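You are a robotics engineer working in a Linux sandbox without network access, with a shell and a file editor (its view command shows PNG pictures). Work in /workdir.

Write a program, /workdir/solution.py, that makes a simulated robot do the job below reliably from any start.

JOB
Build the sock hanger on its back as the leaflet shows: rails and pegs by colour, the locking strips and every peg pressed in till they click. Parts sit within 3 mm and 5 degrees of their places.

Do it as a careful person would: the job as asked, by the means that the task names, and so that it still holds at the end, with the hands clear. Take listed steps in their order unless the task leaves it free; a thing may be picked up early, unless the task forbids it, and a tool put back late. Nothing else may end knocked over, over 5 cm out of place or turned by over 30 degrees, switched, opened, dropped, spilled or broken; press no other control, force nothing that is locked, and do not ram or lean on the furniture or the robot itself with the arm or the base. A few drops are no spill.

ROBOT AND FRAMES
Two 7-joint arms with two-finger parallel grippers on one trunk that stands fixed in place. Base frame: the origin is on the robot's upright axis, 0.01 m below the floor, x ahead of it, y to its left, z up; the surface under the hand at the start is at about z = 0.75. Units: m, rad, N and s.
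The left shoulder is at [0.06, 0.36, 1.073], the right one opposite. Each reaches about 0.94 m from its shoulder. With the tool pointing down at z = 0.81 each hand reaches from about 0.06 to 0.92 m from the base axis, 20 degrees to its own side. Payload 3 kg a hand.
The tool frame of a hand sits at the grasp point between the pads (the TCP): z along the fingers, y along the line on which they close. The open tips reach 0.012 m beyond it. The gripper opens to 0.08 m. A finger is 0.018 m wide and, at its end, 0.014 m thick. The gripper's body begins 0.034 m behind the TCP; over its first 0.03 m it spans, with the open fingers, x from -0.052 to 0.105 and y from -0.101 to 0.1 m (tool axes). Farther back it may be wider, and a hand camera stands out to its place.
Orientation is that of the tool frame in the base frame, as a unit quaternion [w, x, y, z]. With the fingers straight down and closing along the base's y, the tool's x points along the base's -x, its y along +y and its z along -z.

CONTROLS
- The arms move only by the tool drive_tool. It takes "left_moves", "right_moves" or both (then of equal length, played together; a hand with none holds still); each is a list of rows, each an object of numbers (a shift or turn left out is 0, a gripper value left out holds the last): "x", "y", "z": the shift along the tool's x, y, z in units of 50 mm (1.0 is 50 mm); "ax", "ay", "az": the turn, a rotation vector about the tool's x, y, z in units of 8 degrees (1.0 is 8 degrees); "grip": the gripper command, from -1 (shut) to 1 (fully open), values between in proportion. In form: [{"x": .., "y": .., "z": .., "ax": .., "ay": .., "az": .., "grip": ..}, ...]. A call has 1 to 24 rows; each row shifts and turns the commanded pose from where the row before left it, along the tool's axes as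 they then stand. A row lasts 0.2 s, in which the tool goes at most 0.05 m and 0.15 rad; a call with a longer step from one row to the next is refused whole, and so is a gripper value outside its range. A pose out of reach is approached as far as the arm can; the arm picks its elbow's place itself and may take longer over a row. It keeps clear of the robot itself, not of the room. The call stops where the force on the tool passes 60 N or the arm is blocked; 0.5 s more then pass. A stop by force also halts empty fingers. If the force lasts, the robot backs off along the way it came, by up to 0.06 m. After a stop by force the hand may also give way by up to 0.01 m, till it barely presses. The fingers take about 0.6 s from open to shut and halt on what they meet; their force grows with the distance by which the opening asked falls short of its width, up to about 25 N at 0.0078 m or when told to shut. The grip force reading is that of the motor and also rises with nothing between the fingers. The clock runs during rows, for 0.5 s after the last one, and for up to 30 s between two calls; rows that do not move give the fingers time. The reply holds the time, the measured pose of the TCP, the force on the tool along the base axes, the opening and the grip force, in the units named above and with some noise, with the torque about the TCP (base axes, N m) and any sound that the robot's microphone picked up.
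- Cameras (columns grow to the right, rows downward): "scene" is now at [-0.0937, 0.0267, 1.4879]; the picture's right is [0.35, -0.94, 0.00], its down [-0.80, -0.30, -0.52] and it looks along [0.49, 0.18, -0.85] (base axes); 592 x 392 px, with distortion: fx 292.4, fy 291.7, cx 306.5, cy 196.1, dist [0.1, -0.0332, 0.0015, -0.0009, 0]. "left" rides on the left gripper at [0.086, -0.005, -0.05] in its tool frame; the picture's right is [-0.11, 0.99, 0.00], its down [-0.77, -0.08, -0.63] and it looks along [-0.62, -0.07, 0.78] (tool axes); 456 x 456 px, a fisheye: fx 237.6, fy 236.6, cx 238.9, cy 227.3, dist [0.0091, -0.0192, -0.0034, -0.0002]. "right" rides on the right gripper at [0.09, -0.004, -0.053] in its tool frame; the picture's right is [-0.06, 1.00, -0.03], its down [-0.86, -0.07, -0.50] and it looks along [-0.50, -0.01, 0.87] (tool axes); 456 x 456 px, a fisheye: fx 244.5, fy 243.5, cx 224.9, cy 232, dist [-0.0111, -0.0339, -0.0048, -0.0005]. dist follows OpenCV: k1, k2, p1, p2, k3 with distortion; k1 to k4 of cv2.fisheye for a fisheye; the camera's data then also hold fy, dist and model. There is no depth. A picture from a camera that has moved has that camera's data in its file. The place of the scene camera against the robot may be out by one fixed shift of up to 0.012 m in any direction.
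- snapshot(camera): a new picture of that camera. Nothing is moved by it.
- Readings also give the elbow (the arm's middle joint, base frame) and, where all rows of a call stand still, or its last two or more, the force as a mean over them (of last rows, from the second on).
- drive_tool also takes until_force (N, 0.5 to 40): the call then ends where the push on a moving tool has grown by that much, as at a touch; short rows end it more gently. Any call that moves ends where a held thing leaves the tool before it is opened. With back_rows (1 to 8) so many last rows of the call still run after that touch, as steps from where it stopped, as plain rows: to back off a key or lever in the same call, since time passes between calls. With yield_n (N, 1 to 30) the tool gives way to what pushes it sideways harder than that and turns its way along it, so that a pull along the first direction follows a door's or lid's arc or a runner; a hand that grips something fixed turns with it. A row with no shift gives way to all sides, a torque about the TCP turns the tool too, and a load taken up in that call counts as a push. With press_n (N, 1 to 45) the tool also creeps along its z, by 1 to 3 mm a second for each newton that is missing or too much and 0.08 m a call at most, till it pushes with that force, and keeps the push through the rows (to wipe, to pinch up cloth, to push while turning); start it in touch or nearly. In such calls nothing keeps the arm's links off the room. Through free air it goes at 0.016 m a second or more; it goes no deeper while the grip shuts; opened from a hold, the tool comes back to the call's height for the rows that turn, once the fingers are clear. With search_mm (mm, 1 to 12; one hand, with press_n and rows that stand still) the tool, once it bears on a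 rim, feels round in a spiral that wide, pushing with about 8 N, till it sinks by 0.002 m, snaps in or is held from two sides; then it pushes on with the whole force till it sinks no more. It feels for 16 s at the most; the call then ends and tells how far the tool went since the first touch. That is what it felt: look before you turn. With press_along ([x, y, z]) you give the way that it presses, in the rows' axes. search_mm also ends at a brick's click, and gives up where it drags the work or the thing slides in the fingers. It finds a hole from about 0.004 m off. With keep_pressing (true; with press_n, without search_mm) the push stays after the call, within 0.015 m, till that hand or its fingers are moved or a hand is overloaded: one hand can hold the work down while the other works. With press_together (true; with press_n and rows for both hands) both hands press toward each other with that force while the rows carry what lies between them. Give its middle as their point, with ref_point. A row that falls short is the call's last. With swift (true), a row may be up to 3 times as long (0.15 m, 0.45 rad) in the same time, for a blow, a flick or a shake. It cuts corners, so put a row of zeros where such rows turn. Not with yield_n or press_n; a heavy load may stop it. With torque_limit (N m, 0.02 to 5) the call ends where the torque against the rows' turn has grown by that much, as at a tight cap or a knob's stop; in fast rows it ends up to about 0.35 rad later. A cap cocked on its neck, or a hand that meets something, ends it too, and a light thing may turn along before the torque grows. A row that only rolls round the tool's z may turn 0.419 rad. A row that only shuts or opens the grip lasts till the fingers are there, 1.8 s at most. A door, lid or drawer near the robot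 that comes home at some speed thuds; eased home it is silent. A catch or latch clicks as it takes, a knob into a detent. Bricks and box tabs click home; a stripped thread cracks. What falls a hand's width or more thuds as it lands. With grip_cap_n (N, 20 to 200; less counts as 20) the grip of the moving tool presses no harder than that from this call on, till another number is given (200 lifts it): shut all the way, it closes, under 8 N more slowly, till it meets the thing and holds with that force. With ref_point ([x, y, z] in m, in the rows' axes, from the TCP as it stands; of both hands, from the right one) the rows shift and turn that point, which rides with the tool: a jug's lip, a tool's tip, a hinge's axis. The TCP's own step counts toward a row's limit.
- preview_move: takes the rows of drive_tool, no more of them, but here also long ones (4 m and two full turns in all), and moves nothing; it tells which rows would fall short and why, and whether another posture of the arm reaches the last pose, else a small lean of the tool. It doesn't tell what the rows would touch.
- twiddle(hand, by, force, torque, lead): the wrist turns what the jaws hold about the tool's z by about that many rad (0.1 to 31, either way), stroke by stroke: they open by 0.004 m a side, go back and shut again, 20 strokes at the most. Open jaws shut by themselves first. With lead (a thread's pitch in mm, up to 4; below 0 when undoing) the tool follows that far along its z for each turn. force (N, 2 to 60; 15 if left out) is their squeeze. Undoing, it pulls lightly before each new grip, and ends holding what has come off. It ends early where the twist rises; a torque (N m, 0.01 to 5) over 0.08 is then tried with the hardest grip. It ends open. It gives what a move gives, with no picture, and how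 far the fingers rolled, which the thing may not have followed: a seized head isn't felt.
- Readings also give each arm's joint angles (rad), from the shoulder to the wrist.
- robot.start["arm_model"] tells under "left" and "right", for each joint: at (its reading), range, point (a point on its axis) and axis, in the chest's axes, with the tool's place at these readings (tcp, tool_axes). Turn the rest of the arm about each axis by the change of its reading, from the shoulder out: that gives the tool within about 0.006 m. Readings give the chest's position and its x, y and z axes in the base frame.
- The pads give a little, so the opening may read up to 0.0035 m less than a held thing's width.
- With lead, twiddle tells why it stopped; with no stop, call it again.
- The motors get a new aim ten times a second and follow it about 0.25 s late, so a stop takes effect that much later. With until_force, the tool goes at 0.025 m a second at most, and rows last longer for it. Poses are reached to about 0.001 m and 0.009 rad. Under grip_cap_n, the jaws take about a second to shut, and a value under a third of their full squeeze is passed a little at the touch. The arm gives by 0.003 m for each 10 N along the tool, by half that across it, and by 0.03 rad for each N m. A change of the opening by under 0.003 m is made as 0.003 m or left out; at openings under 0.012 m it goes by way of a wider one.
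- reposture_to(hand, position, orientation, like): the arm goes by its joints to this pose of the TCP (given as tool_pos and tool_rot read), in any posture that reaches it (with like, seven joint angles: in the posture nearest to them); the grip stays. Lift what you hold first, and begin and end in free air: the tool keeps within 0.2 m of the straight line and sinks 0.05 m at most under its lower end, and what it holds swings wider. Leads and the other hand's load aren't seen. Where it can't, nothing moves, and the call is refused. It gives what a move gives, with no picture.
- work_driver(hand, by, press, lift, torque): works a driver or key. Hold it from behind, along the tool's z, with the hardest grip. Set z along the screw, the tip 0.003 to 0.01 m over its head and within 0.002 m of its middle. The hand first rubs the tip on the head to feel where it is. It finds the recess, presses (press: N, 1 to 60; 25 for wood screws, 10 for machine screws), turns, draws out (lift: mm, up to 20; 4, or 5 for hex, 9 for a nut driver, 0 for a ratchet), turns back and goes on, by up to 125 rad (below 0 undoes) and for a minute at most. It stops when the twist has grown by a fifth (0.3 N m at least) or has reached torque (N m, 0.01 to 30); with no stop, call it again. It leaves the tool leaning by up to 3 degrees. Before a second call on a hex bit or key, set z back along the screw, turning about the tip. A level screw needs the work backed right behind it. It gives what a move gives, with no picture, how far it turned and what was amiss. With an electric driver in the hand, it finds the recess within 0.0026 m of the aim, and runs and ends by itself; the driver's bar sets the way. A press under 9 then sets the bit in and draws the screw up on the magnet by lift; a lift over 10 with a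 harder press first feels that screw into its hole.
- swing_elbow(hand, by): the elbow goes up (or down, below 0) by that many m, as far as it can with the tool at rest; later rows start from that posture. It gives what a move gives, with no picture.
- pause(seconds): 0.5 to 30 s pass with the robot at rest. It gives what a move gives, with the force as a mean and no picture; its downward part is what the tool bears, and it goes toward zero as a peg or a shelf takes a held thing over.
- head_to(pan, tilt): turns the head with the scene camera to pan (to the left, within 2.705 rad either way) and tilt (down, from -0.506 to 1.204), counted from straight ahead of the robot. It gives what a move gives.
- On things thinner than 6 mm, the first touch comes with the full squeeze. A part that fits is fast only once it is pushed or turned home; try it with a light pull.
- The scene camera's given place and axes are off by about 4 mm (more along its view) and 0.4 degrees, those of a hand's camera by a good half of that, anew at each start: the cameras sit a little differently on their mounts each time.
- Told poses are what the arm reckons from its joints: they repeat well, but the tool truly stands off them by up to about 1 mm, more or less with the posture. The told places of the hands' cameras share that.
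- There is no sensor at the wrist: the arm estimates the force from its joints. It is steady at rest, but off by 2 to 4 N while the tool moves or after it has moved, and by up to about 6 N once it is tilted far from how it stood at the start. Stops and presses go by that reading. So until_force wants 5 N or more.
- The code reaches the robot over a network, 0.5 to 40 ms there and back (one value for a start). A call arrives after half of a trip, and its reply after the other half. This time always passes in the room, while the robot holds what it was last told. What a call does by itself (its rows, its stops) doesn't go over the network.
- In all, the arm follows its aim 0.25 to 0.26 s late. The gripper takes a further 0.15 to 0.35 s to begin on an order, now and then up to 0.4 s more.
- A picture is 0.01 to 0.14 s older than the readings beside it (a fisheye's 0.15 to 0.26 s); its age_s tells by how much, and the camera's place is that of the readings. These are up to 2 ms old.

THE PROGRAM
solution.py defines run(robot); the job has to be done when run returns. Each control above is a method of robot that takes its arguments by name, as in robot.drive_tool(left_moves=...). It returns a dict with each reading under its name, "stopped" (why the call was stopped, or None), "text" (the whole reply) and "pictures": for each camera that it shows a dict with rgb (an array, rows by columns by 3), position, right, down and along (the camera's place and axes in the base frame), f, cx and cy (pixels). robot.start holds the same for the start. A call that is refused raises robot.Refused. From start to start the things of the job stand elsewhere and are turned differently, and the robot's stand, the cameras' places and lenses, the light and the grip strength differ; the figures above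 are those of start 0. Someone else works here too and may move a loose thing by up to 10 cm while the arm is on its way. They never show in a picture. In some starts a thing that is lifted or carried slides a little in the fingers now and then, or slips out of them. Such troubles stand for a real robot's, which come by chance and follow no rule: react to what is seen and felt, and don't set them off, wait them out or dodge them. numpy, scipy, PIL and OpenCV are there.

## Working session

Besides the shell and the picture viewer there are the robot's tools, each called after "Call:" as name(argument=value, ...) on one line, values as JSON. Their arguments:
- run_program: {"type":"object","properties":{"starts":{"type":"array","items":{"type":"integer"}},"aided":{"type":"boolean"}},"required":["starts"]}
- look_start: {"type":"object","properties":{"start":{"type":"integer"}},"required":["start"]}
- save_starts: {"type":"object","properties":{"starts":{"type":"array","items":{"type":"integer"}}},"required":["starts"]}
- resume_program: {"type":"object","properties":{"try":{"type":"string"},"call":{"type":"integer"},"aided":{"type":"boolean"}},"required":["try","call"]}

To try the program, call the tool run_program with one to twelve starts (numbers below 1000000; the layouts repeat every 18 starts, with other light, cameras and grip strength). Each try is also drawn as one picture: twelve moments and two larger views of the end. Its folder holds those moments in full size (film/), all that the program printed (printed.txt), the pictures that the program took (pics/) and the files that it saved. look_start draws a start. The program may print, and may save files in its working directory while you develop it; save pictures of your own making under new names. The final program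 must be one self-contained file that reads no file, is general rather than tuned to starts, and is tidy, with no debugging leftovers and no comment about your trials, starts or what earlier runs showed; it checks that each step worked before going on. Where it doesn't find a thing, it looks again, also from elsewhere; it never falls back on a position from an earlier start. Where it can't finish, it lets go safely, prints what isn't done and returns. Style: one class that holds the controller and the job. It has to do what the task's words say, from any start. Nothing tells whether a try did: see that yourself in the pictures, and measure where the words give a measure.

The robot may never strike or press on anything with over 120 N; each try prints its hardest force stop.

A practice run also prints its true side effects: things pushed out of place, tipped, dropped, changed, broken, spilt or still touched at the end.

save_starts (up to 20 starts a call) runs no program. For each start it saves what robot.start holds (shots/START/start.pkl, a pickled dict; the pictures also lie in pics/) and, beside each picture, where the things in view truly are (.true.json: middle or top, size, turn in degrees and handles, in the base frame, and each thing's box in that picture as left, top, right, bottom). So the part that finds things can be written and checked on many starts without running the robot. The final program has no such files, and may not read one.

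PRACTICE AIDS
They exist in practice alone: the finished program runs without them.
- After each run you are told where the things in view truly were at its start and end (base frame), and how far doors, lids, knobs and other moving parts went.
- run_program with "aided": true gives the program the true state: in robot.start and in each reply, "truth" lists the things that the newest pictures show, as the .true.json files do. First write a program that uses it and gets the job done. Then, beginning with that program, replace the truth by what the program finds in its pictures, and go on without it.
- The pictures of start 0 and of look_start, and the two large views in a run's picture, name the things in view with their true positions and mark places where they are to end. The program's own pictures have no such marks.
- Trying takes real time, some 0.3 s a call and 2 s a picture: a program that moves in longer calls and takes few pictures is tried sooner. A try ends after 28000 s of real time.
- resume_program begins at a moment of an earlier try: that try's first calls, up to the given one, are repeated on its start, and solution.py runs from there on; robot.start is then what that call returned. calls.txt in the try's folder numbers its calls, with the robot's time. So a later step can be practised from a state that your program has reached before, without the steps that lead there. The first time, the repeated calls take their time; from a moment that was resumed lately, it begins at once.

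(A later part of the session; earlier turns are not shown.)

```bash
cd /workdir && sed -n 360,720p src/d_job.py
```

```text
        views += [self.look_at(shift(0.03, aside) @ self.frame.pose, 0.19) for aside in (0.26, 0.48)]
        for thing in (self.leaflet, *self.rails, *self.strips):
            self.search(thing, views)
        corners = np.concatenate([carry(pose, box_corners(boxes)) for pose, boxes in self.solids(self.tin)])
        self.ground = cv2.convexHull(np.float32(corners[:, :2]))

    # ------------------------------------------------------------ choosing a grip

    def strain(self, hand, pose, gap, points):
        """A cost that grows as a pose gets hard to reach or comes close to other things."""
        reach = min(reach_margin(hand, pose), reach_margin(hand, raised(pose, 45 * MM)))
        if reach < 3 * MM:
            return np.inf
        room = self.room(pose, gap, points)
        shortfall = 1 - np.array([reach / (25 * MM), room[:4].min() / (14 * MM), room[4:].min() / (4 * MM)])
        return np.maximum(shortfall, 0) ** 3 @ (3, 8, 5) + 0.1 * abs(wrap(heading(pose) - bearing(hand, pose)))

    def jostles(self, part, start, end, points):
        """Whether moving the part between these poses would push it against one of the points, or under it."""
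        column = part.shape.boxes * self.scale * (1, 1, 0) + np.array(box(0, 0, 4 * MM, 0.1))
        before, after = (box_distance(points, pose, column).min() for pose in (start, end))
        return after < min(before, 3 * MM) - 0.5 * MM

    def best_grip(self, part, seat=None, source=None, choices=GRIPS, ignoring=()):
        """The easiest way to take the part and, if a seat is given, to set it in there with the same hand."""
        choice, boxes = choices[part.kind], part.shape.boxes * self.scale
        source = part.pose if source is None else source
        target = seat.holder.pose @ seat.place if seat else source
        points, highest = self.obstacles(part, *ignoring), (part.shape.size[2] - 4 * MM) * self.scale
        here, there = (points[norm(points - pose[:3, 3], axis=1) < 0.24] for pose in (source, target))
        yaws = [yaw for yaw in choice.yaws if not self.jostles(part, source, source @ turn(z=wrap(yaw, np.pi)), here)]
        best = Record(cost=np.inf)
        for hand, tip, offset, pitch in sorted(product(HANDS, choice.tips, choice.offsets, choice.pitches),
                                               key=lambda option: abs(option[2]) / 30 + abs(option[3]) / 8):
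            cost = abs(offset) / 30 + abs(pitch) / 8 + 0.3 * (hand != self.hand) + choice.tips[tip]
            if cost > best.cost:
                continue
            width = max(2 * high[1] for low, high in boxes if low[0] - 9 * MM < offset * MM < high[0] + 9 * MM)
            grip = shift(offset * MM, 0, (tip * self.scale + 12 + min(abs(pitch) / 8, 3)) * MM) @ turn(y=pitch * DEG)
            extra, end = min((self.strain(hand, target @ turn(z=end) @ grip, width + 8 * MM, there) if seat else 0, end)
                             for end in (0, np.pi))
            for yaw, roll, play in product(yaws, choice.rolls, (18, 11, 6)):
                skew = abs(np.tan(yaw))
                total = cost + extra + abs(roll) / 4 + 3 * skew + 8 / play - 8 / 18
                gap = width + (play + 26 * skew) * MM
                rise = (gap / 2 + 10 * MM) * abs(roll) * DEG
                if total < best.cost and tip * MM * self.scale + rise < highest:
                    grasp = turn(z=yaw) @ raised(grip, rise) @ turn(x=roll * DEG)
                    total += self.strain(hand, source @ grasp, gap, here)
                    if total < best.cost:
                        best = Record(cost=total, seat=seat, hand=hand, grasp=grasp, gap=gap, turned=turn(z=end - yaw))
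        return best

    def direct_plan(self, part, seats, source=None):
        return cheapest(self.best_grip(part, seat, source) for seat in seats)

    def plan_for(self, part, seats):
        """The next move of a part. A peg may have to be stood where the other hand can take it over."""
        plans = [self.direct_plan(part, seats)]
        if part.kind == "peg" and plans[0].cost > AWKWARD:
            for stand in self.free_holes():
                plans.append(self.best_grip(part, stand))
                if plans[-1].cost < plans[0].cost:
                    plans[-1].cost += (self.direct_plan(part, seats, stand.holder.pose @ stand.place).cost
                                       + 2 + 3 * (stand.colour not in (None, part.colour)))
        return cheapest(plans)

    def onward_plan(self, seats):
        """The easiest of the seats for the part as it is held now."""
        points, gap = self.obstacles(self.load), self.width(self.load) + 8 * MM
        return cheapest(
            Record(cost=self.strain(self.hand, seat.holder.pose @ seat.place @ turned @ inv(self.hold), gap, points),
                   seat=seat, turned=turned) for seat, turned in product(seats, (np.eye(4), HALF_TURN)))

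    # ------------------------------------------------------------ handling a part

    def width(self, part):
        return part.shape.size[1] * self.scale

    def holding(self):
        return self.read("finger_gap") > 2.5 * MM and self.read("grasp_force") > 8

    def dropped(self):
        return self.load is not None and not self.holding()

    def upright(self, peg):
        hole = peg.seat.holder.pose @ peg.seat.place
        return level(*hole[:3, 3], heading(peg.pose))

    def stance(self, peg, views, least):
        """The pose of a peg in its hole. It counts as upright unless it plainly leans by more than `least`."""
        yaw = heading(peg.pose) - heading(peg.seat.holder.pose @ peg.seat.place)
        seen = self.standing_fit(peg.colour, peg.seat, views, self.solids(peg), LEANING, [yaw / DEG])
        return seen.pose if seen.share > 0.42 and tilt(seen.pose) > least else self.upright(peg)

    def take(self, part, plan):
        """Grips the part and lifts it. Tells whether it is in the hand."""
        if plan.cost > BLOCKED:
            raise Stuck(f"neither hand can get at the {part.name}")
        expected = part.pose
        self.use(plan.hand)
        self.travel(part.pose @ plan.grasp @ shift(z=LOOK_HEIGHT), plan.gap)
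        views = [self.look()]
        if self.measure(part.base or part, views):
            if part.seat:
                part.pose = self.stance(part, views, 2 * ASLANT)
            if not close(part.pose, expected, 6 * MM, 5 * DEG):
                return False
            grasp = part.pose @ plan.grasp
            self.drive(run_in(grasp @ shift(z=38 * MM)))
            if self.close_on(part, grasp, plan.gap):
                seat, self.load, part.base, part.seat = part.seat, part, None, None
                return self.draw_out(part, seat)
        elif part.base:
            self.search(part.base, [self.look_at(part.pose)])
            return False
        self.find_again(part)
        if part.seat and norm((part.pose - expected)[:2, 3]) < 6 * MM and abs(part.pose[:3, 0] @ expected[:3, 0]) > 0.9:
            part.pose = part.pose @ turn(z=np.pi / 2)  # the peg is in its place, so it stands crosswise
        return False

    def draw_out(self, part, seat):
        """Lifts the held part. Tells whether it came free: one that takes the frame along is put back."""
        resting, within = self.pose(), part.kind == "peg" and self.over_frame(part)
        self.lift(17 * MM)
        if not (within and self.holding()) or self.measure(self.frame, [self.look()]):
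            return True
        self.touch(resting)
        self.note_seat(part, seat, part.pose)
        self.let_go(self.width(part) + 4 * MM)
        if not seat:
            self.find_again(part)
            return False
        views = self.look_round(part.pose, 0.13, 0)
        if self.measure(self.frame, views, None, *ROUGHLY):
            self.straighten(part, self.stance(part, views, 0))
        return False

    def close_on(self, part, grasp, gap):
        """Goes in to the grasp and shuts the fingers. Backs out again unless they meet the part.

        The width that they meet settles on which face a fallen part lies, except on a peg's tapered flanks.
        """
        self.drive([grasp], until_force=12)
        if apart(self.pose(), grasp)[0] < 4 * MM:
            self.drive(gap=0.0, grip_cap_n=GRIP_FORCE)
            faces = [part.shape] + [shape for shape in LYING[part.kind] if shape.righted and part.shape.righted]
            misfits = [abs(self.read("finger_gap") + PAD_GIVE - shape.size[1] * self.scale) for shape in faces]
            fitting, tapered = min(misfits) < 2 * MM, part.shape is LYING["peg"][1]
            if self.holding() and (fitting or tapered):
                part.shape = part.shape if tapered else faces[np.argmin(misfits)]
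                self.hold = squared(inv(self.pose()) @ part.pose, part.shape.size[2] * self.scale)
                return True
        self.let_go(gap)
        return False

    def let_go(self, gap, back=50 * MM):
        self.load = None
        self.drive(gap=gap)
        self.drive([self.pose() @ shift(z=back)], stride=20 * MM, still=2)

    def seen_in_hand(self, part, view):
        """The held part's pose. A long slide between the pads counts only where it is plain to see.

        A peg is seen edge on, so only its place across the pads is taken from its edges.
        """
        def fitted(guess, play):
            return fit([part], guess, [view], self.scale, spread(play, 0.7, play, 0.4, play, 1), (), (10, 6, 3, 2, 2))

        if part.kind == "peg":
            snug = fitted(part.pose, 0.1)
            return snug.pose if snug.share > 0.5 else part.pose
        snug, slid = fitted(part.pose, 0.7), fitted(part.pose, 5)
        if slid.support < 0.4:
            slid = max((fitted(self.pose() @ turn(y=pitch * DEG) @ self.hold @ shift(x * MM), 6)
                        for x, pitch in product(range(-96, 97, 12), (0, 8, -8, 16, -16))), key=merit)
        return slid.pose if merit(slid) > merit(snug) + 0.15 else snug.pose

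    def home(self, plan):
        """The hand's pose with its load in the seat."""
        return plan.seat.holder.pose @ plan.seat.place @ plan.turned @ inv(self.hold)

    def line_up(self, part, plan, aside=0.0):
        """Brings the held part over its seat and measures both in one view, which it returns."""
        holder, base = plan.seat.holder, plan.seat.base
        for _ in range(2):
            self.travel(raised(self.home(plan), LOOK_HEIGHT) @ shift(y=aside))
            if not self.holding():
                return None
            view, expected = self.look(), base.pose
            part.pose = self.seen_in_hand(part, view)
            self.hold = inv(self.pose()) @ part.pose
            if not self.measure(base, [view]):
                self.search(base, [self.look_at(base.pose, 0.2)])
            elif apart(base.pose, expected)[0] < 6 * MM:
                break
        if holder is not base:
            self.measure(holder, [view], loose=spread(0.5, 0.5, 0.02, 0.01, 0.01, 0.3), radii=(3, 2))
        return view

    def touch(self, home):
        """Lowers the hand till it meets something. Returns how high over home that is."""
        if not self.dropped():
            self.drive([raised(home, -SAG)], until_force=7)
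        return self.pose()[2, 3] - home[2, 3]

    def push_in(self, home, snap=(0, 0)):
        """Pushes straight down, then takes the push off. Returns how high over home the hand stayed.

        The push is firm only where it is resisted between the two heights of `snap`. The arm
        gives way sideways under load, so every step also steers it back over the seat.
        """
        aim, limit = self.pose(), LIGHT_PUSH
        for _ in range(30):
            height, push = self.pose()[2, 3] - home[2, 3], self.read("wrist_force")[2]
            if snap[0] < height < snap[1] and push > 7:
                limit = FIRM_PUSH
            if self.clicked or push > limit or height < -SAG or self.dropped():
                break
            goal = raised(home, height - 2.5 * MM)
            aim = goal @ inv(self.pose()) @ aim
            if self.drive([goal], still=1) or apart(aim, self.pose())[0] > MOST_GIVE:
                aim = self.pose()
        self.drive([self.pose() @ inv(aim) @ self.pose()], stride=6 * MM)
        return height

    def press(self, home, snap=(0, 0)):
        self.travel(raised(home, STEM + SAG), None if self.load else 0.0)
        self.touch(home)
        return self.push_in(home, snap)

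    def lift(self, by):
        self.drive([raised(self.pose(), by)], stride=6 * MM)

    def seat_peg(self, peg, plan, firm, misses):
        """Puts the peg's stem into the hole. Tells whether it went in.

        Where the tip shows out of place or has missed the hole, it is first set down beside the
        hole. That tells how far the peg has slid in the fingers; the rest is a swing.
        """
        view, rim = self.line_up(peg, plan, 25 * MM), STEM * self.scale
        if self.holding() and (misses % 3 == 1 or abs(peg_swing(view, peg.colour, self.hold, self.scale)) > 7 * DEG):
            self.hold = self.hold @ shift(z=rim - self.press(self.home(plan) @ shift(y=6 * MM * self.scale)))
            swing = peg_swing(view, peg.colour, self.hold, self.scale)
            if abs(swing) > (6 if misses else 10) * DEG:
                self.hold = turn(y=swing) @ self.hold
            self.lift(STEM)
        if tilt(self.hold) > ASKEW or not self.holding():
            return False
        home = self.home(plan) @ NUDGES[misses]
        snap = (-SAG if firm else 1.5 * MM, rim - 0.9 * MM) if plan.seat.colour == peg.colour else (0, 0)
        height = self.press(home, snap)
        for x in (0.9 * MM, -0.9 * MM):
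            if DOWN < height < snap[1] and not self.clicked:  # jammed in the mouth of the hole
                self.drive([raised(home, height + 2 * MM) @ shift(x)])
                height = self.push_in(home @ shift(x), snap)
        if abs(height) < DOWN:
            self.hold = inv(raised(home, height)) @ self.home(plan) @ self.hold
        return abs(height) < DOWN

    def seat_bar(self, bar, plan):
        """Lays a rail or a strip into its seat, wiggling it if it catches. Tells whether it went in."""
        self.line_up(bar, plan)
        home = self.home(plan)
        if self.holding():
            self.travel(raised(home, ENTRY[bar.kind] + SAG))
        for size in (2.5, 3.5, None):
            low = self.touch(home) < 4 * MM
            if not self.holding():
                break
            if low and (self.clicked or tilt(self.seen_in_hand(bar, self.look())) < 1.5 * DEG):
                return self.push_in(home) < DOWN
            if size:
                self.drive([bar.pose @ level(x * MM, y * MM, 0, 0.6 * yaw * DEG) @ inv(self.hold)
                            for x, y, yaw in size * WIGGLE], stride=3 * MM,
                           press_n=10, press_along=(-(home @ TOOL_TO_HAND)[2, :3]).tolist())
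        return False

    def leave(self, part, plan):
        """Lets go of the part in its seat and draws the hand back."""
        self.note_seat(part, plan.seat, plan.seat.holder.pose @ plan.seat.place @ plan.turned)
        self.let_go(self.width(part) + 8 * MM)

    def press_home(self, strip):
        """Presses on the strip with the shut fingertips. Tells whether it clicked."""
        points = self.obstacles(strip)
        for x in (0, STUD_Y, -STUD_Y):
            tops = [strip.pose @ level(x * self.scale, 0, STRIP[2] * self.scale + 12 * MM, yaw * DEG)
                    for yaw in range(0, 360, 45)]
            plan = cheapest(Record(cost=self.strain(hand, top, 0.0, points) + (hand != self.hand), hand=hand, top=top)
                            for hand, top in product(HANDS, tops))
            if not self.clicked and plan.cost < AWKWARD:
                self.use(plan.hand)
                self.press(plan.top, (-SAG, 5 * MM))
                self.lift(SAG)
        return self.clicked

    def straighten(self, peg, leaning):
        """Grips a peg as it leans in its hole and presses it upright, firmly if it has yet to click."""
        upright, peg.pose = self.upright(peg), leaning
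        plan = self.best_grip(peg)
        if plan.cost < BLOCKED:
            self.use(plan.hand)
            self.travel(leaning @ plan.grasp @ shift(z=LOOK_HEIGHT), plan.gap)
            self.clicked = False
            if self.close_on(peg, leaning @ plan.grasp, plan.gap):
                self.push_in(upright @ plan.grasp, (0, 0) if peg.done else (-SAG, STEM))
                self.let_go(plan.gap)
            peg.done |= self.clicked
        peg.pose = upright

    def check_row(self, seats):
        """Looks at a finished row of pegs from the side, and straightens those that lean."""
        for turned in (0, 10, -10):
            views = self.look_round(seats[0].holder.pose, 0.13, turned)
            if self.measure(self.frame, views):
                stances = [(peg, self.stance(peg, views, ASLANT)) for peg in self.things if peg.seat in seats]
                leaning = [(peg, pose) for peg, pose in stances if tilt(pose) > ASLANT]
                for peg, pose in leaning:
                    self.straighten(peg, pose)
                if not leaning:
                    return

    def lies_flush(self, rail):
        views, place = [self.look()], inv(self.frame.pose) @ rail.pose
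        seen = self.measure(self.frame, views) and self.measure(rail, views, loose=spread(2, 1, 4, 1, 3, 1))
        return seen and close(self.frame.pose @ place, rail.pose, 2.5 * MM, 2 * DEG)

    # ------------------------------------------------------------ a part that has fallen

    def lying_fits(self, part, views, within):
        """Fits of a part that lies on any face, on the table or across other things, near where it was lost."""
        solids = self.solids(part)
        copies = [Record(**{**vars(view), "masks": {}}) for view in (*views, self.look("scene"))]
        for view, other in product(copies, self.others(part)):
            if other.colour == part.colour or other is self.leaflet:
                blank_out(view, part.colour, carry(other.pose, other.shape.hull * self.size(other)))
        outline = np.array([box(part.shape.size.max() / 2, 8 * MM, 0, 0)]) * self.scale
        near = np.hypot(MAP_X[:, None] - part.pose[0, 3], MAP_Y - part.pose[1, 3]) < within + outline.max()
        found = sorted((*matches(top_map(copies, [part.colour], z, solids) * near, outline, 1)[0], z)
                       for z in self.table + np.arange(8, 45, 9) * MM)
        ends = (0, np.pi) if part.kind == "peg" else (0,)
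        for (_, x, y, yaw, z), shape, end in product(found[-2:], LYING[part.kind], ends):
            lying = [Record(**{**vars(part), "shape": shape})]
            starts = [(level(x, y, self.table, yaw + end), spread(6, 6, 0.7, 0.3, 0.3, 8))]
            starts += [(level(x, y, z, yaw + end) @ turn(y=slope * DEG) @ shift(z=-shape.size[2] / 2),
                        spread(6, 6, 6, play, play, 8)) for slope, play in ((0, 0.3), (0, 6), (9, 6), (-9, 6))]
            for guess, loose in starts:
                result = fit(lying, guess, views, self.scale, loose, solids, (12, 8, 5, 3, 2, 2))
                heights = carry(result.pose, np.outer((-0.5, 0.5), (shape.size[0], 0, 0)))[:, 2] - self.table
                propped = heights.min() > -4 * MM and heights.max() > 5 * MM and tilt(result.pose) < 40 * DEG
                if propped or guess is starts[0][0]:
                    yield Record(**vars(result), shape=shape, seat=None)

    def find_again(self, part):
        """Looks for a part that isn't where it should be, and for what it may have shifted."""
        self.load = part.base = part.seat = None
        place = part.pose
        holes = [hole for hole in self.free_holes() if part.kind == "peg"
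                 and norm((hole.holder.pose @ hole.place - place)[:2, 3]) < 30 * MM]
        for turned, within in ((0, 0.15), (0, 0.15), (25, 0.3), (-25, 0.3), (0, 0.5), (25, 0.5)):
```

```bash
cd /workdir && sed -n 720,1100p src/d_job.py
```

```text
        for turned, within in ((0, 0.15), (0, 0.15), (25, 0.3), (-25, 0.3), (0, 0.5), (25, 0.5)):
            views = self.look_round(place, 0.13 if part.kind == "peg" else 0.16, turned)
            for other in self.others(part, self.leaflet, self.tin):
                if not other.base and apart(other.pose, place)[0] < 0.2 and not self.measure(other, views):
                    any(self.measure(other, views, guess, *ROUGHLY) for guess in self.guesses(other, views))
            best = max([*self.lying_fits(part, views, within),
                        *(self.standing_fit(part.colour, hole, views, self.solids(part)) for hole in holes)],
                       key=lambda result: merit(result) - min(tilt(result.pose), 0.1), default=None)
            if best and merit(best) > 0.8 and norm((best.pose - place)[:2, 3]) < 60 * MM:
                part.shape = best.shape
                self.note_seat(part, best.seat, best.pose)
                return
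            place = best.pose if best else place
        raise Stuck(f"the {part.name} is nowhere to be seen")

    def inland(self, part, pose):
        """How far the part lies within the piece of table that the kit took up at first."""
        corners = carry(pose, box_corners(part.shape.boxes) * self.scale)[:, :2]
        return min(cv2.pointPolygonTest(self.ground, corner.tolist(), True) for corner in corners)

    def free_places(self, part):
        """Where the part can lie: on the table or across the frame."""
        places = [self.frame.pose @ level(x * MM, y * MM, 0, yaw * DEG)
                  for x, y, yaw in product(range(-150, 151, 50), range(-450, 451, 30), range(0, 360, 45))]
        if part.kind != "peg":
            places += [self.frame.pose @ level(0, 0, FRAME_TOP * self.scale, yaw + np.pi / 2 * (part.kind == "strip"))
                       @ shift(y=y * MM * self.scale) for y, yaw in product(RESTS[part.kind], (0, np.pi))]
        points, half = self.obstacles(part), part.shape.size.max() * self.scale / 2
        needed = np.array([box(half + 15 * MM, 22 * MM, 2 * MM, 0.3)])
        return [place for place in places if box_distance(points, place, needed)[0] > 0
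                and (place[2, 3] > self.table + 5 * MM or self.inland(part, place) > 25 * MM)]

    def set_down(self, part):
        """Lays the held part where it is easy to take up. A peg may be let go at a slant, with one end on the table."""
        leans = [np.eye(4)]
        if part.shape is SHAPES["peg"]:
            leans = [shift(-30 * MM * way) @ turn(y=35 * DEG * way) for way in (1, -1)]
        elif part.kind == "peg":
            leans += [shift(z=11 * MM) @ turn(y=slope * DEG) for slope in (18, -18)]
        points, gap = self.obstacles(part), self.width(part) + 18 * MM
        plans = []
        for place, lean in product(self.free_places(part), leans):
            home, near = place @ lean @ inv(self.hold), points[norm(points - place[:3, 3], axis=1) < 0.24]
            again = sum(min(self.strain(hand, place @ shift(z=15 * MM), gap, near), AWKWARD / 2) for hand in HANDS)
            plans.append(Record(cost=self.strain(self.hand, home, gap, near) + again + 3 * tilt(lean), home=home))
        plan = cheapest(plans)
        if plan.cost > 2 * AWKWARD:
            raise Stuck(f"there is no room to lay the {part.name} down")
        self.travel(raised(plan.home, SAG))
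        self.touch(plan.home)
        self.let_go(gap)

    def present(self, part):
        """Holds the part up between the arms. Returns the other hand's grasp on the face that comes next."""
        giving = inv(part.shape.righted.side) @ part.shape.side @ inv(self.hold)
        if part.kind == "peg":
            taking = level(0, 0, 41 * MM * self.scale + 12 * MM, np.pi * (giving[0, 2] < -0.5))
        else:
            taking = level(carry(giving, (82 * MM, 0, 0))[0], 0, 15 * MM, np.pi * (giving[0, 0] > 0))
        meeting, side = shift(0.45, 0, self.table + 0.2), SIDE[self.hand]
        meeting[:3, :3] = Rotation.align_vectors([(0, side, 1), (0, -side, 1)],
                                                 [giving[:3, 2], taking[:3, 2]])[0].as_matrix()
        self.travel(meeting @ giving)
        return self.pose() @ inv(giving) @ taking

    def hand_over(self, part):
        """Passes a part that lay on a wrong face to the other hand, a quarter turn nearer to upright.

        Where a bar doesn't show that hand its top, the opposite face is offered instead.
        """
        giver, taker = sorted(HANDS, key=lambda hand: hand != self.hand)
        hold, wide, passed = self.hold, self.width(part) + 20 * MM, False
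        sides = [part.shape] + [shape for shape in LYING[part.kind]
                                if shape is not part.shape and shape.righted is part.shape.righted and part.kind != "peg"]
        for lying in sides:
            part.shape = lying
            grasp = self.present(part)
            if not self.holding():
                break
            part.shape, part.pose = lying.righted, part.pose @ inv(lying.side) @ lying.righted.side
            self.hand, self.load, gap = taker, None, self.width(part) + 16 * MM
            self.travel(grasp @ shift(z=0.12), gap)
            if len(sides) == 1 or fit([part], part.pose, [self.look()], self.scale, spread(4, 4, 3, 2, 2, 3)).marked > 0.1:
                passed = self.close_on(part, grasp, gap)
            if passed:
                self.hand = giver
                self.let_go(wide, 0.12)
            self.unwind()
            self.use(taker if passed else giver)
            self.load = part
            if passed:
                break
            self.hold, part.shape = hold, lying
        self.unwind()
        return passed

    def make_room(self, part):
        """Stands the loose pegs elsewhere that keep the hands from a fallen peg. Tells whether any did."""
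        loose = [peg for peg in self.things if peg.seat and not peg.done]
        due = min((peg.colour for peg in self.things if peg.kind == "peg" and not peg.done), key=COLOURS.index)
        plan, moved = self.best_grip(part, choices=GRIPS_TO_FETCH, ignoring=loose), False

        def in_way(pose):
            points = carry(pose, SHAPES["peg"].hull * self.scale)
            return plan.cost < BLOCKED and self.room(part.pose @ plan.grasp, plan.gap, points).min() < 4 * MM

        for peg in loose:
            holes = [hole for hole in self.free_holes()
                     if hole.colour not in (peg.colour, due) and not in_way(hole.holder.pose @ hole.place)]
            if in_way(peg.pose) and self.direct_plan(peg, holes).cost < BLOCKED:
                self.install(peg, holes)
                moved = True
        return moved

    def ways_out(self, part, points):
        """The poses to which a part can be slid without pushing anything."""
        for angle in heading(part.pose) + np.arange(0, 360, 45) * DEG:
            for distance in range(5, 81, 5):
                place = shift(np.cos(angle) * distance * MM, np.sin(angle) * distance * MM) @ part.pose
                if self.jostles(part, part.pose, place, points) or self.inland(part, place) < -20 * MM:
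                    break
                if distance in (5, 10, 20, 45, 80):
                    yield place

    def draw_clear(self, part, cost):
        """Slides a part, with the shut fingertips on its top, to where a grip costs less. Tells whether it did."""
        points, plans = self.obstacles(part), []
        points = points[norm(points - part.pose[:3, 3], axis=1) < 0.3]
        tops = [level(0, y * MM, part.shape.size[2] * self.scale + 12 * MM, yaw * DEG)
                for y, yaw in product((0, 4, -4), range(0, 360, 90))]
        for place in self.ways_out(part, points):
            after = self.best_grip(part, source=place, choices=PLAIN_GRIPS).cost + 30 * apart(place, part.pose)[0]
            for hand, top in product(HANDS, tops):
                strain = max(self.strain(hand, pose @ top, 0.0, points) for pose in (part.pose, place))
                plans.append(Record(cost=after + strain + 200 * abs(top[1, 3]) + 0.3 * (hand != self.hand),
                                    hand=hand, top=top, place=place))
        plan = cheapest(plans)
        if plan.cost > min(cost, BLOCKED) - AWKWARD / 3:
            return False
        self.use(plan.hand)
        self.travel(raised(part.pose @ plan.top, SAG), 0.0)
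        self.touch(part.pose @ plan.top)
        self.drive([plan.place @ inv(part.pose) @ self.pose()], stride=4 * MM, press_n=8)
        self.lift(SAG)
        part.pose = plan.place
        self.find_again(part)
        return True

    def cart(self, goal, end):
        """Takes the frame by a side, tips it up on one end (1 or -1 along its y) and slides it to the goal."""
        start, gap = self.frame.pose, self.width(self.strips[0]) + 11 * MM
        here, there = self.obstacles(*self.strips), self.obstacles(*self.group(self.frame))
        handles = [raised(level(*np.array([x, -end * STUD_Y, z * MM]) * self.scale, yaw * DEG), 12 * MM)
                   for x, z, yaw in product((BEAM_X, -BEAM_X), (14, 18, 22), (90, -90))]
        plan = cheapest(Record(cost=self.strain(hand, start @ handle, gap, here) + 200 * (handle[2, 3] - FRAME_TOP)
                               + self.strain(hand, goal @ handle, gap, there), hand=hand, handle=handle)
                        for hand, handle in product(HANDS, handles))
        if plan.cost > 2 * AWKWARD:
            raise Stuck("neither hand can move the frame")
        self.use(plan.hand)
        self.travel(raised(start @ plan.handle, LOOK_HEIGHT), gap)
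        if self.close_on(self.strips[0], start @ plan.handle, gap):
            hinge = shift(y=end * FRAME_HALF[1] * self.scale)
            arc = [hinge @ turn(x=-end * angle * DEG) @ inv(hinge) @ plan.handle for angle in range(0, 17, 2)]
            self.drive([start @ pose for pose in arc] + [goal @ pose for pose in arc[::-1]], stride=12 * MM)
            self.let_go(gap)
        self.search(self.frame, [self.look_at(goal, 0.2)])

    def uncover(self, peg):
        """Moves the frame off a peg that has fallen into it, till that peg stands in the block again."""
        place, to_frame = self.frame.pose, inv(self.frame.pose)
        end = -np.sign((to_frame @ self.block.pose)[1, 3])
        asides = [place @ shift(x * MM, (to_frame @ peg.pose)[1, 3] + end * 0.23) for x in (0, 25, -25)]
        self.cart(max(asides, key=lambda aside: min(self.inland(self.frame, aside), 0)), end)
        self.find_again(peg)
        if not self.over_frame(peg):
            self.install(peg, self.free(self.stands))
        for _ in range(3):
            if not close(self.frame.pose, place, 15 * MM, 8 * DEG):
                self.cart(place, end)
        if not peg.seat:
            self.find_again(peg)

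    def ease(self, part):
        """Makes a part that is hemmed in easier to get at. Tells whether anything was moved."""
        cost = self.best_grip(part, choices=GRIPS_TO_FETCH).cost
        trapped = part.kind == "peg" and cost > AWKWARD
        flat = part.pose[2, 3] < self.table + 8 * MM and tilt(part.pose) < 15 * DEG
        if (trapped and self.make_room(part)) or (flat and cost > AWKWARD / 2 and self.draw_clear(part, cost)):
            return True
        if trapped and self.over_frame(part):
            self.uncover(part)
            return True
        return False

    def retrieve(self, part, seats):
        """Takes up a part that lies on a wrong face. Returns a plan once it is held the right way up."""
        plan = self.best_grip(part, choices=GRIPS_TO_PASS_ON)
        passing = plan.cost < AWKWARD
        if not passing:
            plan = self.best_grip(part, choices=GRIPS_TO_FETCH)
        if not self.take(part, plan):
            return None
        while passing and part.shape.righted:
            passing = self.holding() and self.hand_over(part)
        if passing:
            for some in (seats, self.free_holes() if part.kind == "peg" else seats):
                plan = self.onward_plan(some)
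                if plan.cost < AWKWARD:
                    return plan
        if self.holding():
            self.set_down(part)
        self.find_again(part)
        return None

    # ------------------------------------------------------------ the steps

    def pick_up(self, part, seats):
        """Returns the plan for the part if it got into a hand, else None."""
        if not part.seat and self.ease(part):
            return None
        if part.shape.righted:
            return self.retrieve(part, seats)
        plan = self.plan_for(part, seats)
        return plan if self.take(part, plan) else None

    def install(self, part, seats):
        """Puts a part into one of the seats. Where a peg doesn't click in its own rail, the next seat is tried."""
        untried, firm = list(seats), False
        for _ in range(30):
            if part.done:
                return
            if not self.load:
                plan = self.pick_up(part, self.free(untried, part))
                if plan is None:
                    continue
                misses, first_hold = 0, self.hold
            firm |= untried == [plan.seat]
            self.clicked = False
            inside = self.holding() and (self.seat_peg(part, plan, firm, misses) if part.kind == "peg"
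                                         else self.seat_bar(part, plan))
            misses = 0 if inside else misses + 1
            if self.clicked or (inside and part.kind != "peg"):
                self.leave(part, plan)
                part.done = self.lies_flush(part) if part.kind == "rail" else self.clicked or self.press_home(part)
                if not part.done:
                    self.find_again(part)
            elif not self.holding():
                self.find_again(part)
            elif inside and plan.seat in seats and plan.seat.colour != part.colour:
                self.leave(part, plan)
                return
            elif inside:
                rest = [seat for seat in self.free(untried) if seat is not plan.seat] or self.free(seats)
                onward = self.onward_plan(rest)
                if onward.cost > AWKWARD / 3 or apart(inv(self.hold), inv(first_hold))[0] > 5 * MM:
                    self.leave(part, plan)
                    untried = rest
                elif self.draw_out(part, plan.seat):
                    untried, plan = rest, onward
            elif self.draw_out(part, plan.seat):
                if misses == (len(NUDGES) if part.kind == "peg" else 3) or tilt(self.hold) > ASKEW:
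                    self.set_down(part)
                    self.find_again(part)
        if not part.done:
            raise Stuck(f"the {part.name} won't go home")

    def next_part(self, step):
        """The part of this step that is easiest to put in, and the seats that it may take."""
        choices = [(part, [seat for seat in self.free(step) if (seat.kind, seat.colour) == (part.kind, part.colour)])
                   for part in self.things if not part.done]
        return min((choice for choice in choices if choice[1]), key=lambda choice: self.direct_plan(*choice).cost)

    def withdraw(self):
        """Lays down what is still held and takes both hands clear of the work."""
        if self.load and self.holding():
            with suppress(Stuck, self.robot.Refused):
                self.set_down(self.load)
        for self.hand in sorted(HANDS, key=lambda hand: hand != self.hand):
            with suppress(Stuck, self.robot.Refused):
                if self.load:
                    self.touch(at_height(self.pose(), self.table + SAG))
                    self.let_go(self.read("finger_gap") + 8 * MM)
                if self.pose()[2, 3] < self.table + 0.25:
                    self.park()

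    def build(self):
        try:
            self.survey()
            for step in self.steps:
                for guest in [peg for peg in self.things if peg.seat in step]:
                    self.install(guest, self.free(self.stands))
                while self.free(step):
                    self.install(*self.next_part(step))
                if step[0].kind == "peg":
                    self.check_row(step)
            print("The sock hanger is built.")
        except (Stuck, self.robot.Refused) as trouble:
            missing = [f"{seat.colour} {seat.kind}" for step in self.steps for seat in step
                       if not any(part.done and part.seat is seat for part in self.things)]
            print(f"Stopped: {trouble}. Not put in: {', '.join(missing) or 'all parts'}.")
        self.withdraw()


def cheapest(plans):
    return min(plans, key=lambda plan: plan.cost, default=Record(cost=np.inf))


def run(robot):
    HangerBuilder(robot).build()
```

```bash
cd /workdir && cat src/a_geometry.py
```

```text
"""Builds the sock hanger: rails, then locking strips, then the pegs colour by colour.

Every thing is found by matching its outline in a top-down map of the pictures, and measured by
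fitting the edges of its model. A held part and its seat are measured in one and the same picture.

Poses are 4 x 4 matrices in the base frame. A hand's frame sits at the TCP, with z toward the
wrist, y along the closing line and x away from the camera. A part's frame has z up from its
underside and y across the two faces by which it is gripped. Sizes are those of a kit of scale 1.
"""
from contextlib import suppress
from itertools import product
from types import SimpleNamespace as Record

import cv2
import numpy as np
from numpy.linalg import inv, norm
from scipy.ndimage import gaussian_filter1d
from scipy.spatial.transform import Rotation

MM = 0.001
DEG = np.pi / 180

COLOURS = ("blue", "yellow", "green", "pink")  # in the order of the leaflet's steps
HUES = {  # middle and half width in degrees, least saturation
    "blue": (215, 28, 0.36), "yellow": (55, 14, 0.36), "green": (122, 42, 0.23),
    "pink": (334, 30, 0.14), "orange": (27, 15, 0.46), "wood": (33, 14, 0.22),
}

FRAME_HALF = (100 * MM, 140 * MM)
FRAME_TOP = 22 * MM
BEAM_X = 90 * MM
STUD_Y, STUD_HEIGHT = 72 * MM, 7 * MM
SLOT_Y = (108 * MM, 36 * MM, -36 * MM, -108 * MM)
SLOT_FLOOR = 8 * MM
RAIL = (186 * MM, 16 * MM, 13.6 * MM)
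STRIP = (260 * MM, 20 * MM, 11.6 * MM)
HOLE_X = (52 * MM, 0.0, -52 * MM)
BLOCK = (160 * MM, 200 * MM, 16.3 * MM)
BLOCK_HOLES = tuple(product((-55 * MM, 0.0, 55 * MM), (-75 * MM, -25 * MM, 25 * MM, 75 * MM)))
PEG = (20.4 * MM, 12 * MM, 71.2 * MM)
PEG_FLANK = np.array([(10.2, 15), (7.65, 43), (7.95, 58), (4, 71.2)]) * MM  # x and z
PEG_FOOT = np.array([(2.2, 0, 0), (7.5, 0, 9), (10.2, 0, 15)]) * MM  # corners of stem, collar and flank
STEM = 9 * MM
LEAFLET_WIDTH, LEAFLET_HEIGHT, LEAFLET_LEAN = 420 * MM, 297 * MM, 30 * DEG
TIN = (210 * MM, 210 * MM, 110 * MM)


# ---------------------------------------------------------------- poses

def shift(x=0.0, y=0.0, z=0.0):
    pose = np.eye(4)
    pose[:3, 3] = x, y, z
    return pose


def turn(x=0.0, y=0.0, z=0.0):
    pose = np.eye(4)
    pose[:3, :3] = cv2.Rodrigues(np.array([x, y, z], float))[0]
    return pose


def twist(six):
    return shift(*six[:3]) @ turn(*six[3:6])


def untwist(pose):
    return np.r_[pose[:3, 3], Rotation.from_matrix(pose[:3, :3]).as_rotvec()]


def carry(pose, points):
    return np.asarray(points, float) @ pose[:3, :3].T + pose[:3, 3]


def wrap(angle, period=2 * np.pi):
    return (angle + period / 2) % period - period / 2


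def heading(pose):
    return np.arctan2(pose[1, 0] - pose[0, 1], pose[0, 0] + pose[1, 1])


def tilt(pose):
    return np.arccos(np.clip(pose[2, 2], -1, 1))


def level(x, y, z, yaw):
    return shift(x, y, z) @ turn(z=yaw)


def raised(pose, by):
    return shift(z=by) @ pose


def at_height(pose, z):
    return raised(pose, z - pose[2, 3])


def apart(first, second):
    """The distance and the angle between two poses."""
    six = untwist(inv(first) @ second)
    return norm(six[:3]), norm(six[3:])


def close(first, second, distance, angle):
    return bool(np.all(np.array(apart(first, second)) < (distance, angle)))


def unit(vectors):
    return vectors / (norm(vectors, axis=-1, keepdims=True) + 1e-12)


def spread(x, y, z, about_x, about_y, about_z):
    """How far a pose may be off along and about its own axes, given in mm and degrees."""
    return np.array([x * MM, y * MM, z * MM, about_x * DEG, about_y * DEG, about_z * DEG])


HALF_TURN = turn(z=np.pi)
TOOL_TO_HAND = turn(y=np.pi)


# ---------------------------------------------------------------- shapes
# A shape has boxes (lowest and highest corner), which hide what is behind them, a skin of points
# that the hands keep clear of, and edge samples.
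# A sample has seven rows: point, tangent, normal and extent of either face, and (cue, 0, 0).
# Holes and dots are marks: they tell a bar's top from its other faces.

OUTLINE, CREASE, HOLE, DOT = range(4)


def edge(start, end, face, other=None, step=3 * MM):
    start, end = np.array(start, float), np.array(end, float)
    length = norm(end - start)
    along = (end - start) / length
    other = other or (-np.array(face[0]), face[1])
    margin = min(2 * MM, length / 4)
    count = int(np.clip(length / step, 5, 40))
    return [[start + along * s, along, *face, *other, (OUTLINE, 0, 0)]
            for s in np.linspace(margin, length - margin, count)]


def ring(x, y, z, radius, cue, outward=2.5 * MM):
    samples = []
    for angle in np.arange(0, 360, 15) * DEG:
        out = np.array([np.cos(angle), np.sin(angle), 0])
        samples.append([(x, y, z) + out * radius, (-out[1], out[0], 0), (0, 0, 1), out * outward,
                        (0, 0, -1), out * outward, (cue, 0, 0)])
    return samples


def prism(outline, low, high, breadth, rims=(0, 1), skip=(), step=3 * MM):
    """The edges of an upright prism with a counter-clockwise outline."""
    corners = np.c_[np.array(outline, float), np.zeros(len(outline))]
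    sides = np.roll(corners, -1, 0) - corners
    normals = unit(np.cross(sides, (0, 0, 1)))
    samples = []
    for i, (corner, side, normal) in enumerate(zip(corners, sides, normals)):
        for rim in () if i in skip else rims:
            up = np.array([0, 0, 2 * rim - 1.0])
            start = corner + (0, 0, (low, high)[rim])
            samples += edge(start, start + side, (up, -normal * breadth),
                            (normal, -up * (high - low)), step)
        if len(rims) == 2:
            samples += edge(corner + (0, 0, low), corner + (0, 0, high), (normal, side),
                            (normals[i - 1], -sides[i - 1]), step)
    return samples


def rectangle(half_x, half_y, x=0.0, y=0.0):
    return [(x + i * half_x, y + j * half_y) for i, j in ((1, -1), (1, 1), (-1, 1), (-1, -1))]


def box(half_x, half_y, low, high, x=0.0, y=0.0):
    return (x - half_x, y - half_y, low), (x + half_x, y + half_y, high)


def box_corners(boxes):
    return np.array([corner for limits in boxes for corner in product(*limits.T)])


def box_tops(boxes, step=6 * MM):
    """Points spread over the top faces of the boxes."""
    points = []
    for low, high in boxes:
        xs, ys = (np.linspace(low[i], high[i], 2 + int((high[i] - low[i]) / step)) for i in (0, 1))
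        points += product(xs, ys, [high[2]])
    return np.array(points)


def shape_of(samples, boxes, size, skin=None):
    boxes, skin = np.array(boxes, float), box_tops(boxes) if skin is None else skin
    return Record(edges=np.array(samples, float), boxes=boxes, size=np.array(size), skin=skin,
                  hull=np.r_[skin, box_corners(boxes)], side=np.eye(4), righted=None)


def moved_edges(pose, samples):
    samples = np.array(samples, float)
    samples[:, :6] = samples[:, :6] @ pose[:3, :3].T
    samples[:, 0] += pose[:3, 3]
    return samples


def slab_shape(size, rings):
    half = size[0] / 2, size[1] / 2
    samples = prism(rectangle(*half), 0, size[2], min(size[1], 20 * MM))
    for x, y, radius, cue in rings:
        samples += ring(x, y, size[2], radius, cue)
    return shape_of(samples, [box(*half, 0, size[2])], size)


def frame_shape():
    (outer, end), inner, back, half = FRAME_HALF, 80 * MM, 93.6 * MM, 8.6 * MM
    beam = [(inner, -end), (outer, -end), (outer, end), (inner, end)]
    for y in SLOT_Y:
        beam += [(inner, y + half), (back, y + half), (back, y - half), (inner, y - half)]
    samples = prism(rectangle(9 * MM, 128 * MM), 0, 6 * MM, 18 * MM, rims=(1,), skip=(1, 3))
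    boxes = [box(9 * MM, 128 * MM, 0, 6 * MM)]
    for side in (1, -1):
        samples += prism(side * np.array(beam), 0, FRAME_TOP, 10 * MM, rims=(1,))
        samples += prism(rectangle(inner, 6 * MM, y=side * 134 * MM), 0, 12 * MM, 12 * MM,
                         rims=(1,), skip=(0, 2))
        for y in SLOT_Y:
            border = y + side * 12 * MM
            samples += edge((-7 * MM, border, 6 * MM), (7 * MM, border, 6 * MM),
                            ((0, 0, 1), (0, side * 6 * MM, 0)))
        boxes += [box(10 * MM, end, 0, FRAME_TOP, x=side * BEAM_X),
                  box(inner, 6 * MM, 0, 12 * MM, y=side * 134 * MM)]
        boxes += [box(3 * MM, 3 * MM, FRAME_TOP, FRAME_TOP + STUD_HEIGHT, side * BEAM_X, y)
                  for y in (STUD_Y, -STUD_Y)]
    return shape_of(samples, boxes, (2 * outer, 2 * end, FRAME_TOP))


def peg_shape():
    outline, half = np.r_[PEG_FLANK, PEG_FLANK[::-1] * (-1, 1)], PEG[1] / 2
    body = prism(outline, -half, half, 5 * MM, skip=(len(outline) - 1,), step=1.5 * MM)
    stem = prism(rectangle(2.2 * MM, 2.2 * MM), 0, STEM, 4 * MM)
    boxes = [box(9.5 * MM, half, STEM, 36 * MM), box(8 * MM, half, 36 * MM, 62 * MM),
             box(6 * MM, half, 62 * MM, PEG[2]), box(2.5 * MM, 2.5 * MM, 0, STEM)]
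    return shape_of([*moved_edges(turn(x=np.pi / 2), body), *(row for row in stem if row[0][2] < STEM)], boxes, PEG)


def leaflet_shape():
    """The sheet leans back from its foot line, which runs along y."""
    half = LEAFLET_HEIGHT / 2, LEAFLET_WIDTH / 2
    stand = shift(z=4.5 * MM) @ turn(y=LEAFLET_LEAN - np.pi / 2) @ shift(x=half[0])
    samples = moved_edges(stand, prism(rectangle(*half), -0.01 * MM, 0, 20 * MM, rims=(1,)))
    return shape_of(samples, [box(20 * MM, half[1], 0, 5 * MM, x=20 * MM)], (0, LEAFLET_WIDTH, 0),
                    carry(stand, box_tops([box(*half, 0, 0)], 9 * MM)))


def lying_shape(shape, quarters, righted):
    """The shape in a frame that has x along it and z up from the face on which it lies.

    `side` is that frame within the shape's own, `righted` the shape a quarter turn nearer to upright.
    """
    side = turn(y=-np.pi / 2 * (shape.size[2] > shape.size[0])) @ turn(x=quarters * np.pi / 2)
    size = abs(shape.size @ side[:3, :3])
    side = shift(z=shape.size[2] / 2) @ side @ shift(z=-size[2] / 2)
    lying = shape_of(moved_edges(inv(side), shape.edges), np.sort(carry(inv(side), shape.boxes), axis=1), size)
    lying.side, lying.righted = side, righted
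    return lying


def ways_to_lie(kind):
    shape = SHAPES[kind]
    if kind == "peg":
        return [lying_shape(shape, quarters, shape) for quarters in (0, 1)]
    sides = [lying_shape(shape, quarters, shape) for quarters in (1, -1)]
    return [shape, *sides, lying_shape(shape, 2, sides[0])]


def hand_boxes(gap):
    """Four boxes round the gripper's body, its camera and the wrist, then six round the fingers."""
    boxes = [box(24 * MM, 102 * MM, 34 * MM, 50 * MM), box(32 * MM, 104 * MM, 50 * MM, 130 * MM),
             box(79 * MM, 22 * MM, 34 * MM, 70 * MM, x=-26 * MM), box(50 * MM, 50 * MM, 130 * MM, 270 * MM)]
    for side in (1, -1):
        for thick, low, high in ((14, -12, 8), (20, 8, 15), (27, 15, 34)):
            boxes.append(box(10 * MM, thick * MM / 2, low * MM, high * MM,
                             y=side * (gap + thick * MM) / 2))
    return np.array(boxes)


SHAPES = {
    "frame": frame_shape(),
    "rail": slab_shape(RAIL, [(x, 0, 3.2 * MM, HOLE) for x in HOLE_X]),
    "strip": slab_shape(STRIP, [(x, 0, 5 * MM, DOT) for x in (STUD_Y, -STUD_Y)]),
    "block": slab_shape(BLOCK, []),
    "peg": peg_shape(),
    "leaflet": leaflet_shape(),
    "tin": shape_of([], [box(TIN[0] * x, TIN[1] * y, 0, TIN[2]) for x, y in ((0.5, 0.2), (0.38, 0.38), (0.2, 0.5))], TIN),
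}
LYING = {kind: ways_to_lie(kind) for kind in ("rail", "strip", "peg")}


def squared(hold, height):
    """A part's pose in the hand once the pads have centred it and turned it parallel to them."""
    along, across = unit(hold[:3, 0] * (1, 0, 1)), (0, np.sign(hold[1, 1]), 0)
    pose = shift(*carry(hold, (0, 0, height / 2)) * (1, 0, 1))
    pose[:3, :3] = np.c_[along, across, np.cross(along, across)]
    return pose @ shift(z=-height / 2)


def thing_of(kind, colour, number=""):
    """A thing on the table. Its base is the frame or the block, if it sits in one of them."""
    return Record(name=f"{colour} {kind} {number}".strip(), kind=kind, colour=colour, shape=SHAPES[kind],
                  pose=None, base=None, seat=None, done=False)


def hidden(eye, points, pose, boxes, slack=2 * MM):
    """Which points lie behind one of the boxes, seen from the eye. A box round the eye hides nothing."""
    back = inv(pose)
    eye = carry(back, eye)
    rays = carry(back, points) - eye + 1e-9
    first, second = ((boxes[:, None, i] - eye) / rays for i in (0, 1))
    enter, leave = np.minimum(first, second).max(2), np.maximum(first, second).min(2)
    return ((enter < leave) & (enter > 0) & (enter < 1 - slack / norm(rays, axis=1))).any(0)


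def box_distance(points, pose, boxes):
    """The least distance from the points to each box, below zero where a point is inside."""
    local, distances = pose[:3, :3].T @ (points - pose[:3, 3]).T, []
    for low, high in boxes[..., None]:
        beyond = np.maximum(low - local, local - high)
        depth = beyond.max(0).min(initial=1.0)
        distances.append(depth if depth < 0 else np.sqrt((np.maximum(beyond, 0) ** 2).sum(0).min(initial=1.0)))
    return np.array(distances)
```

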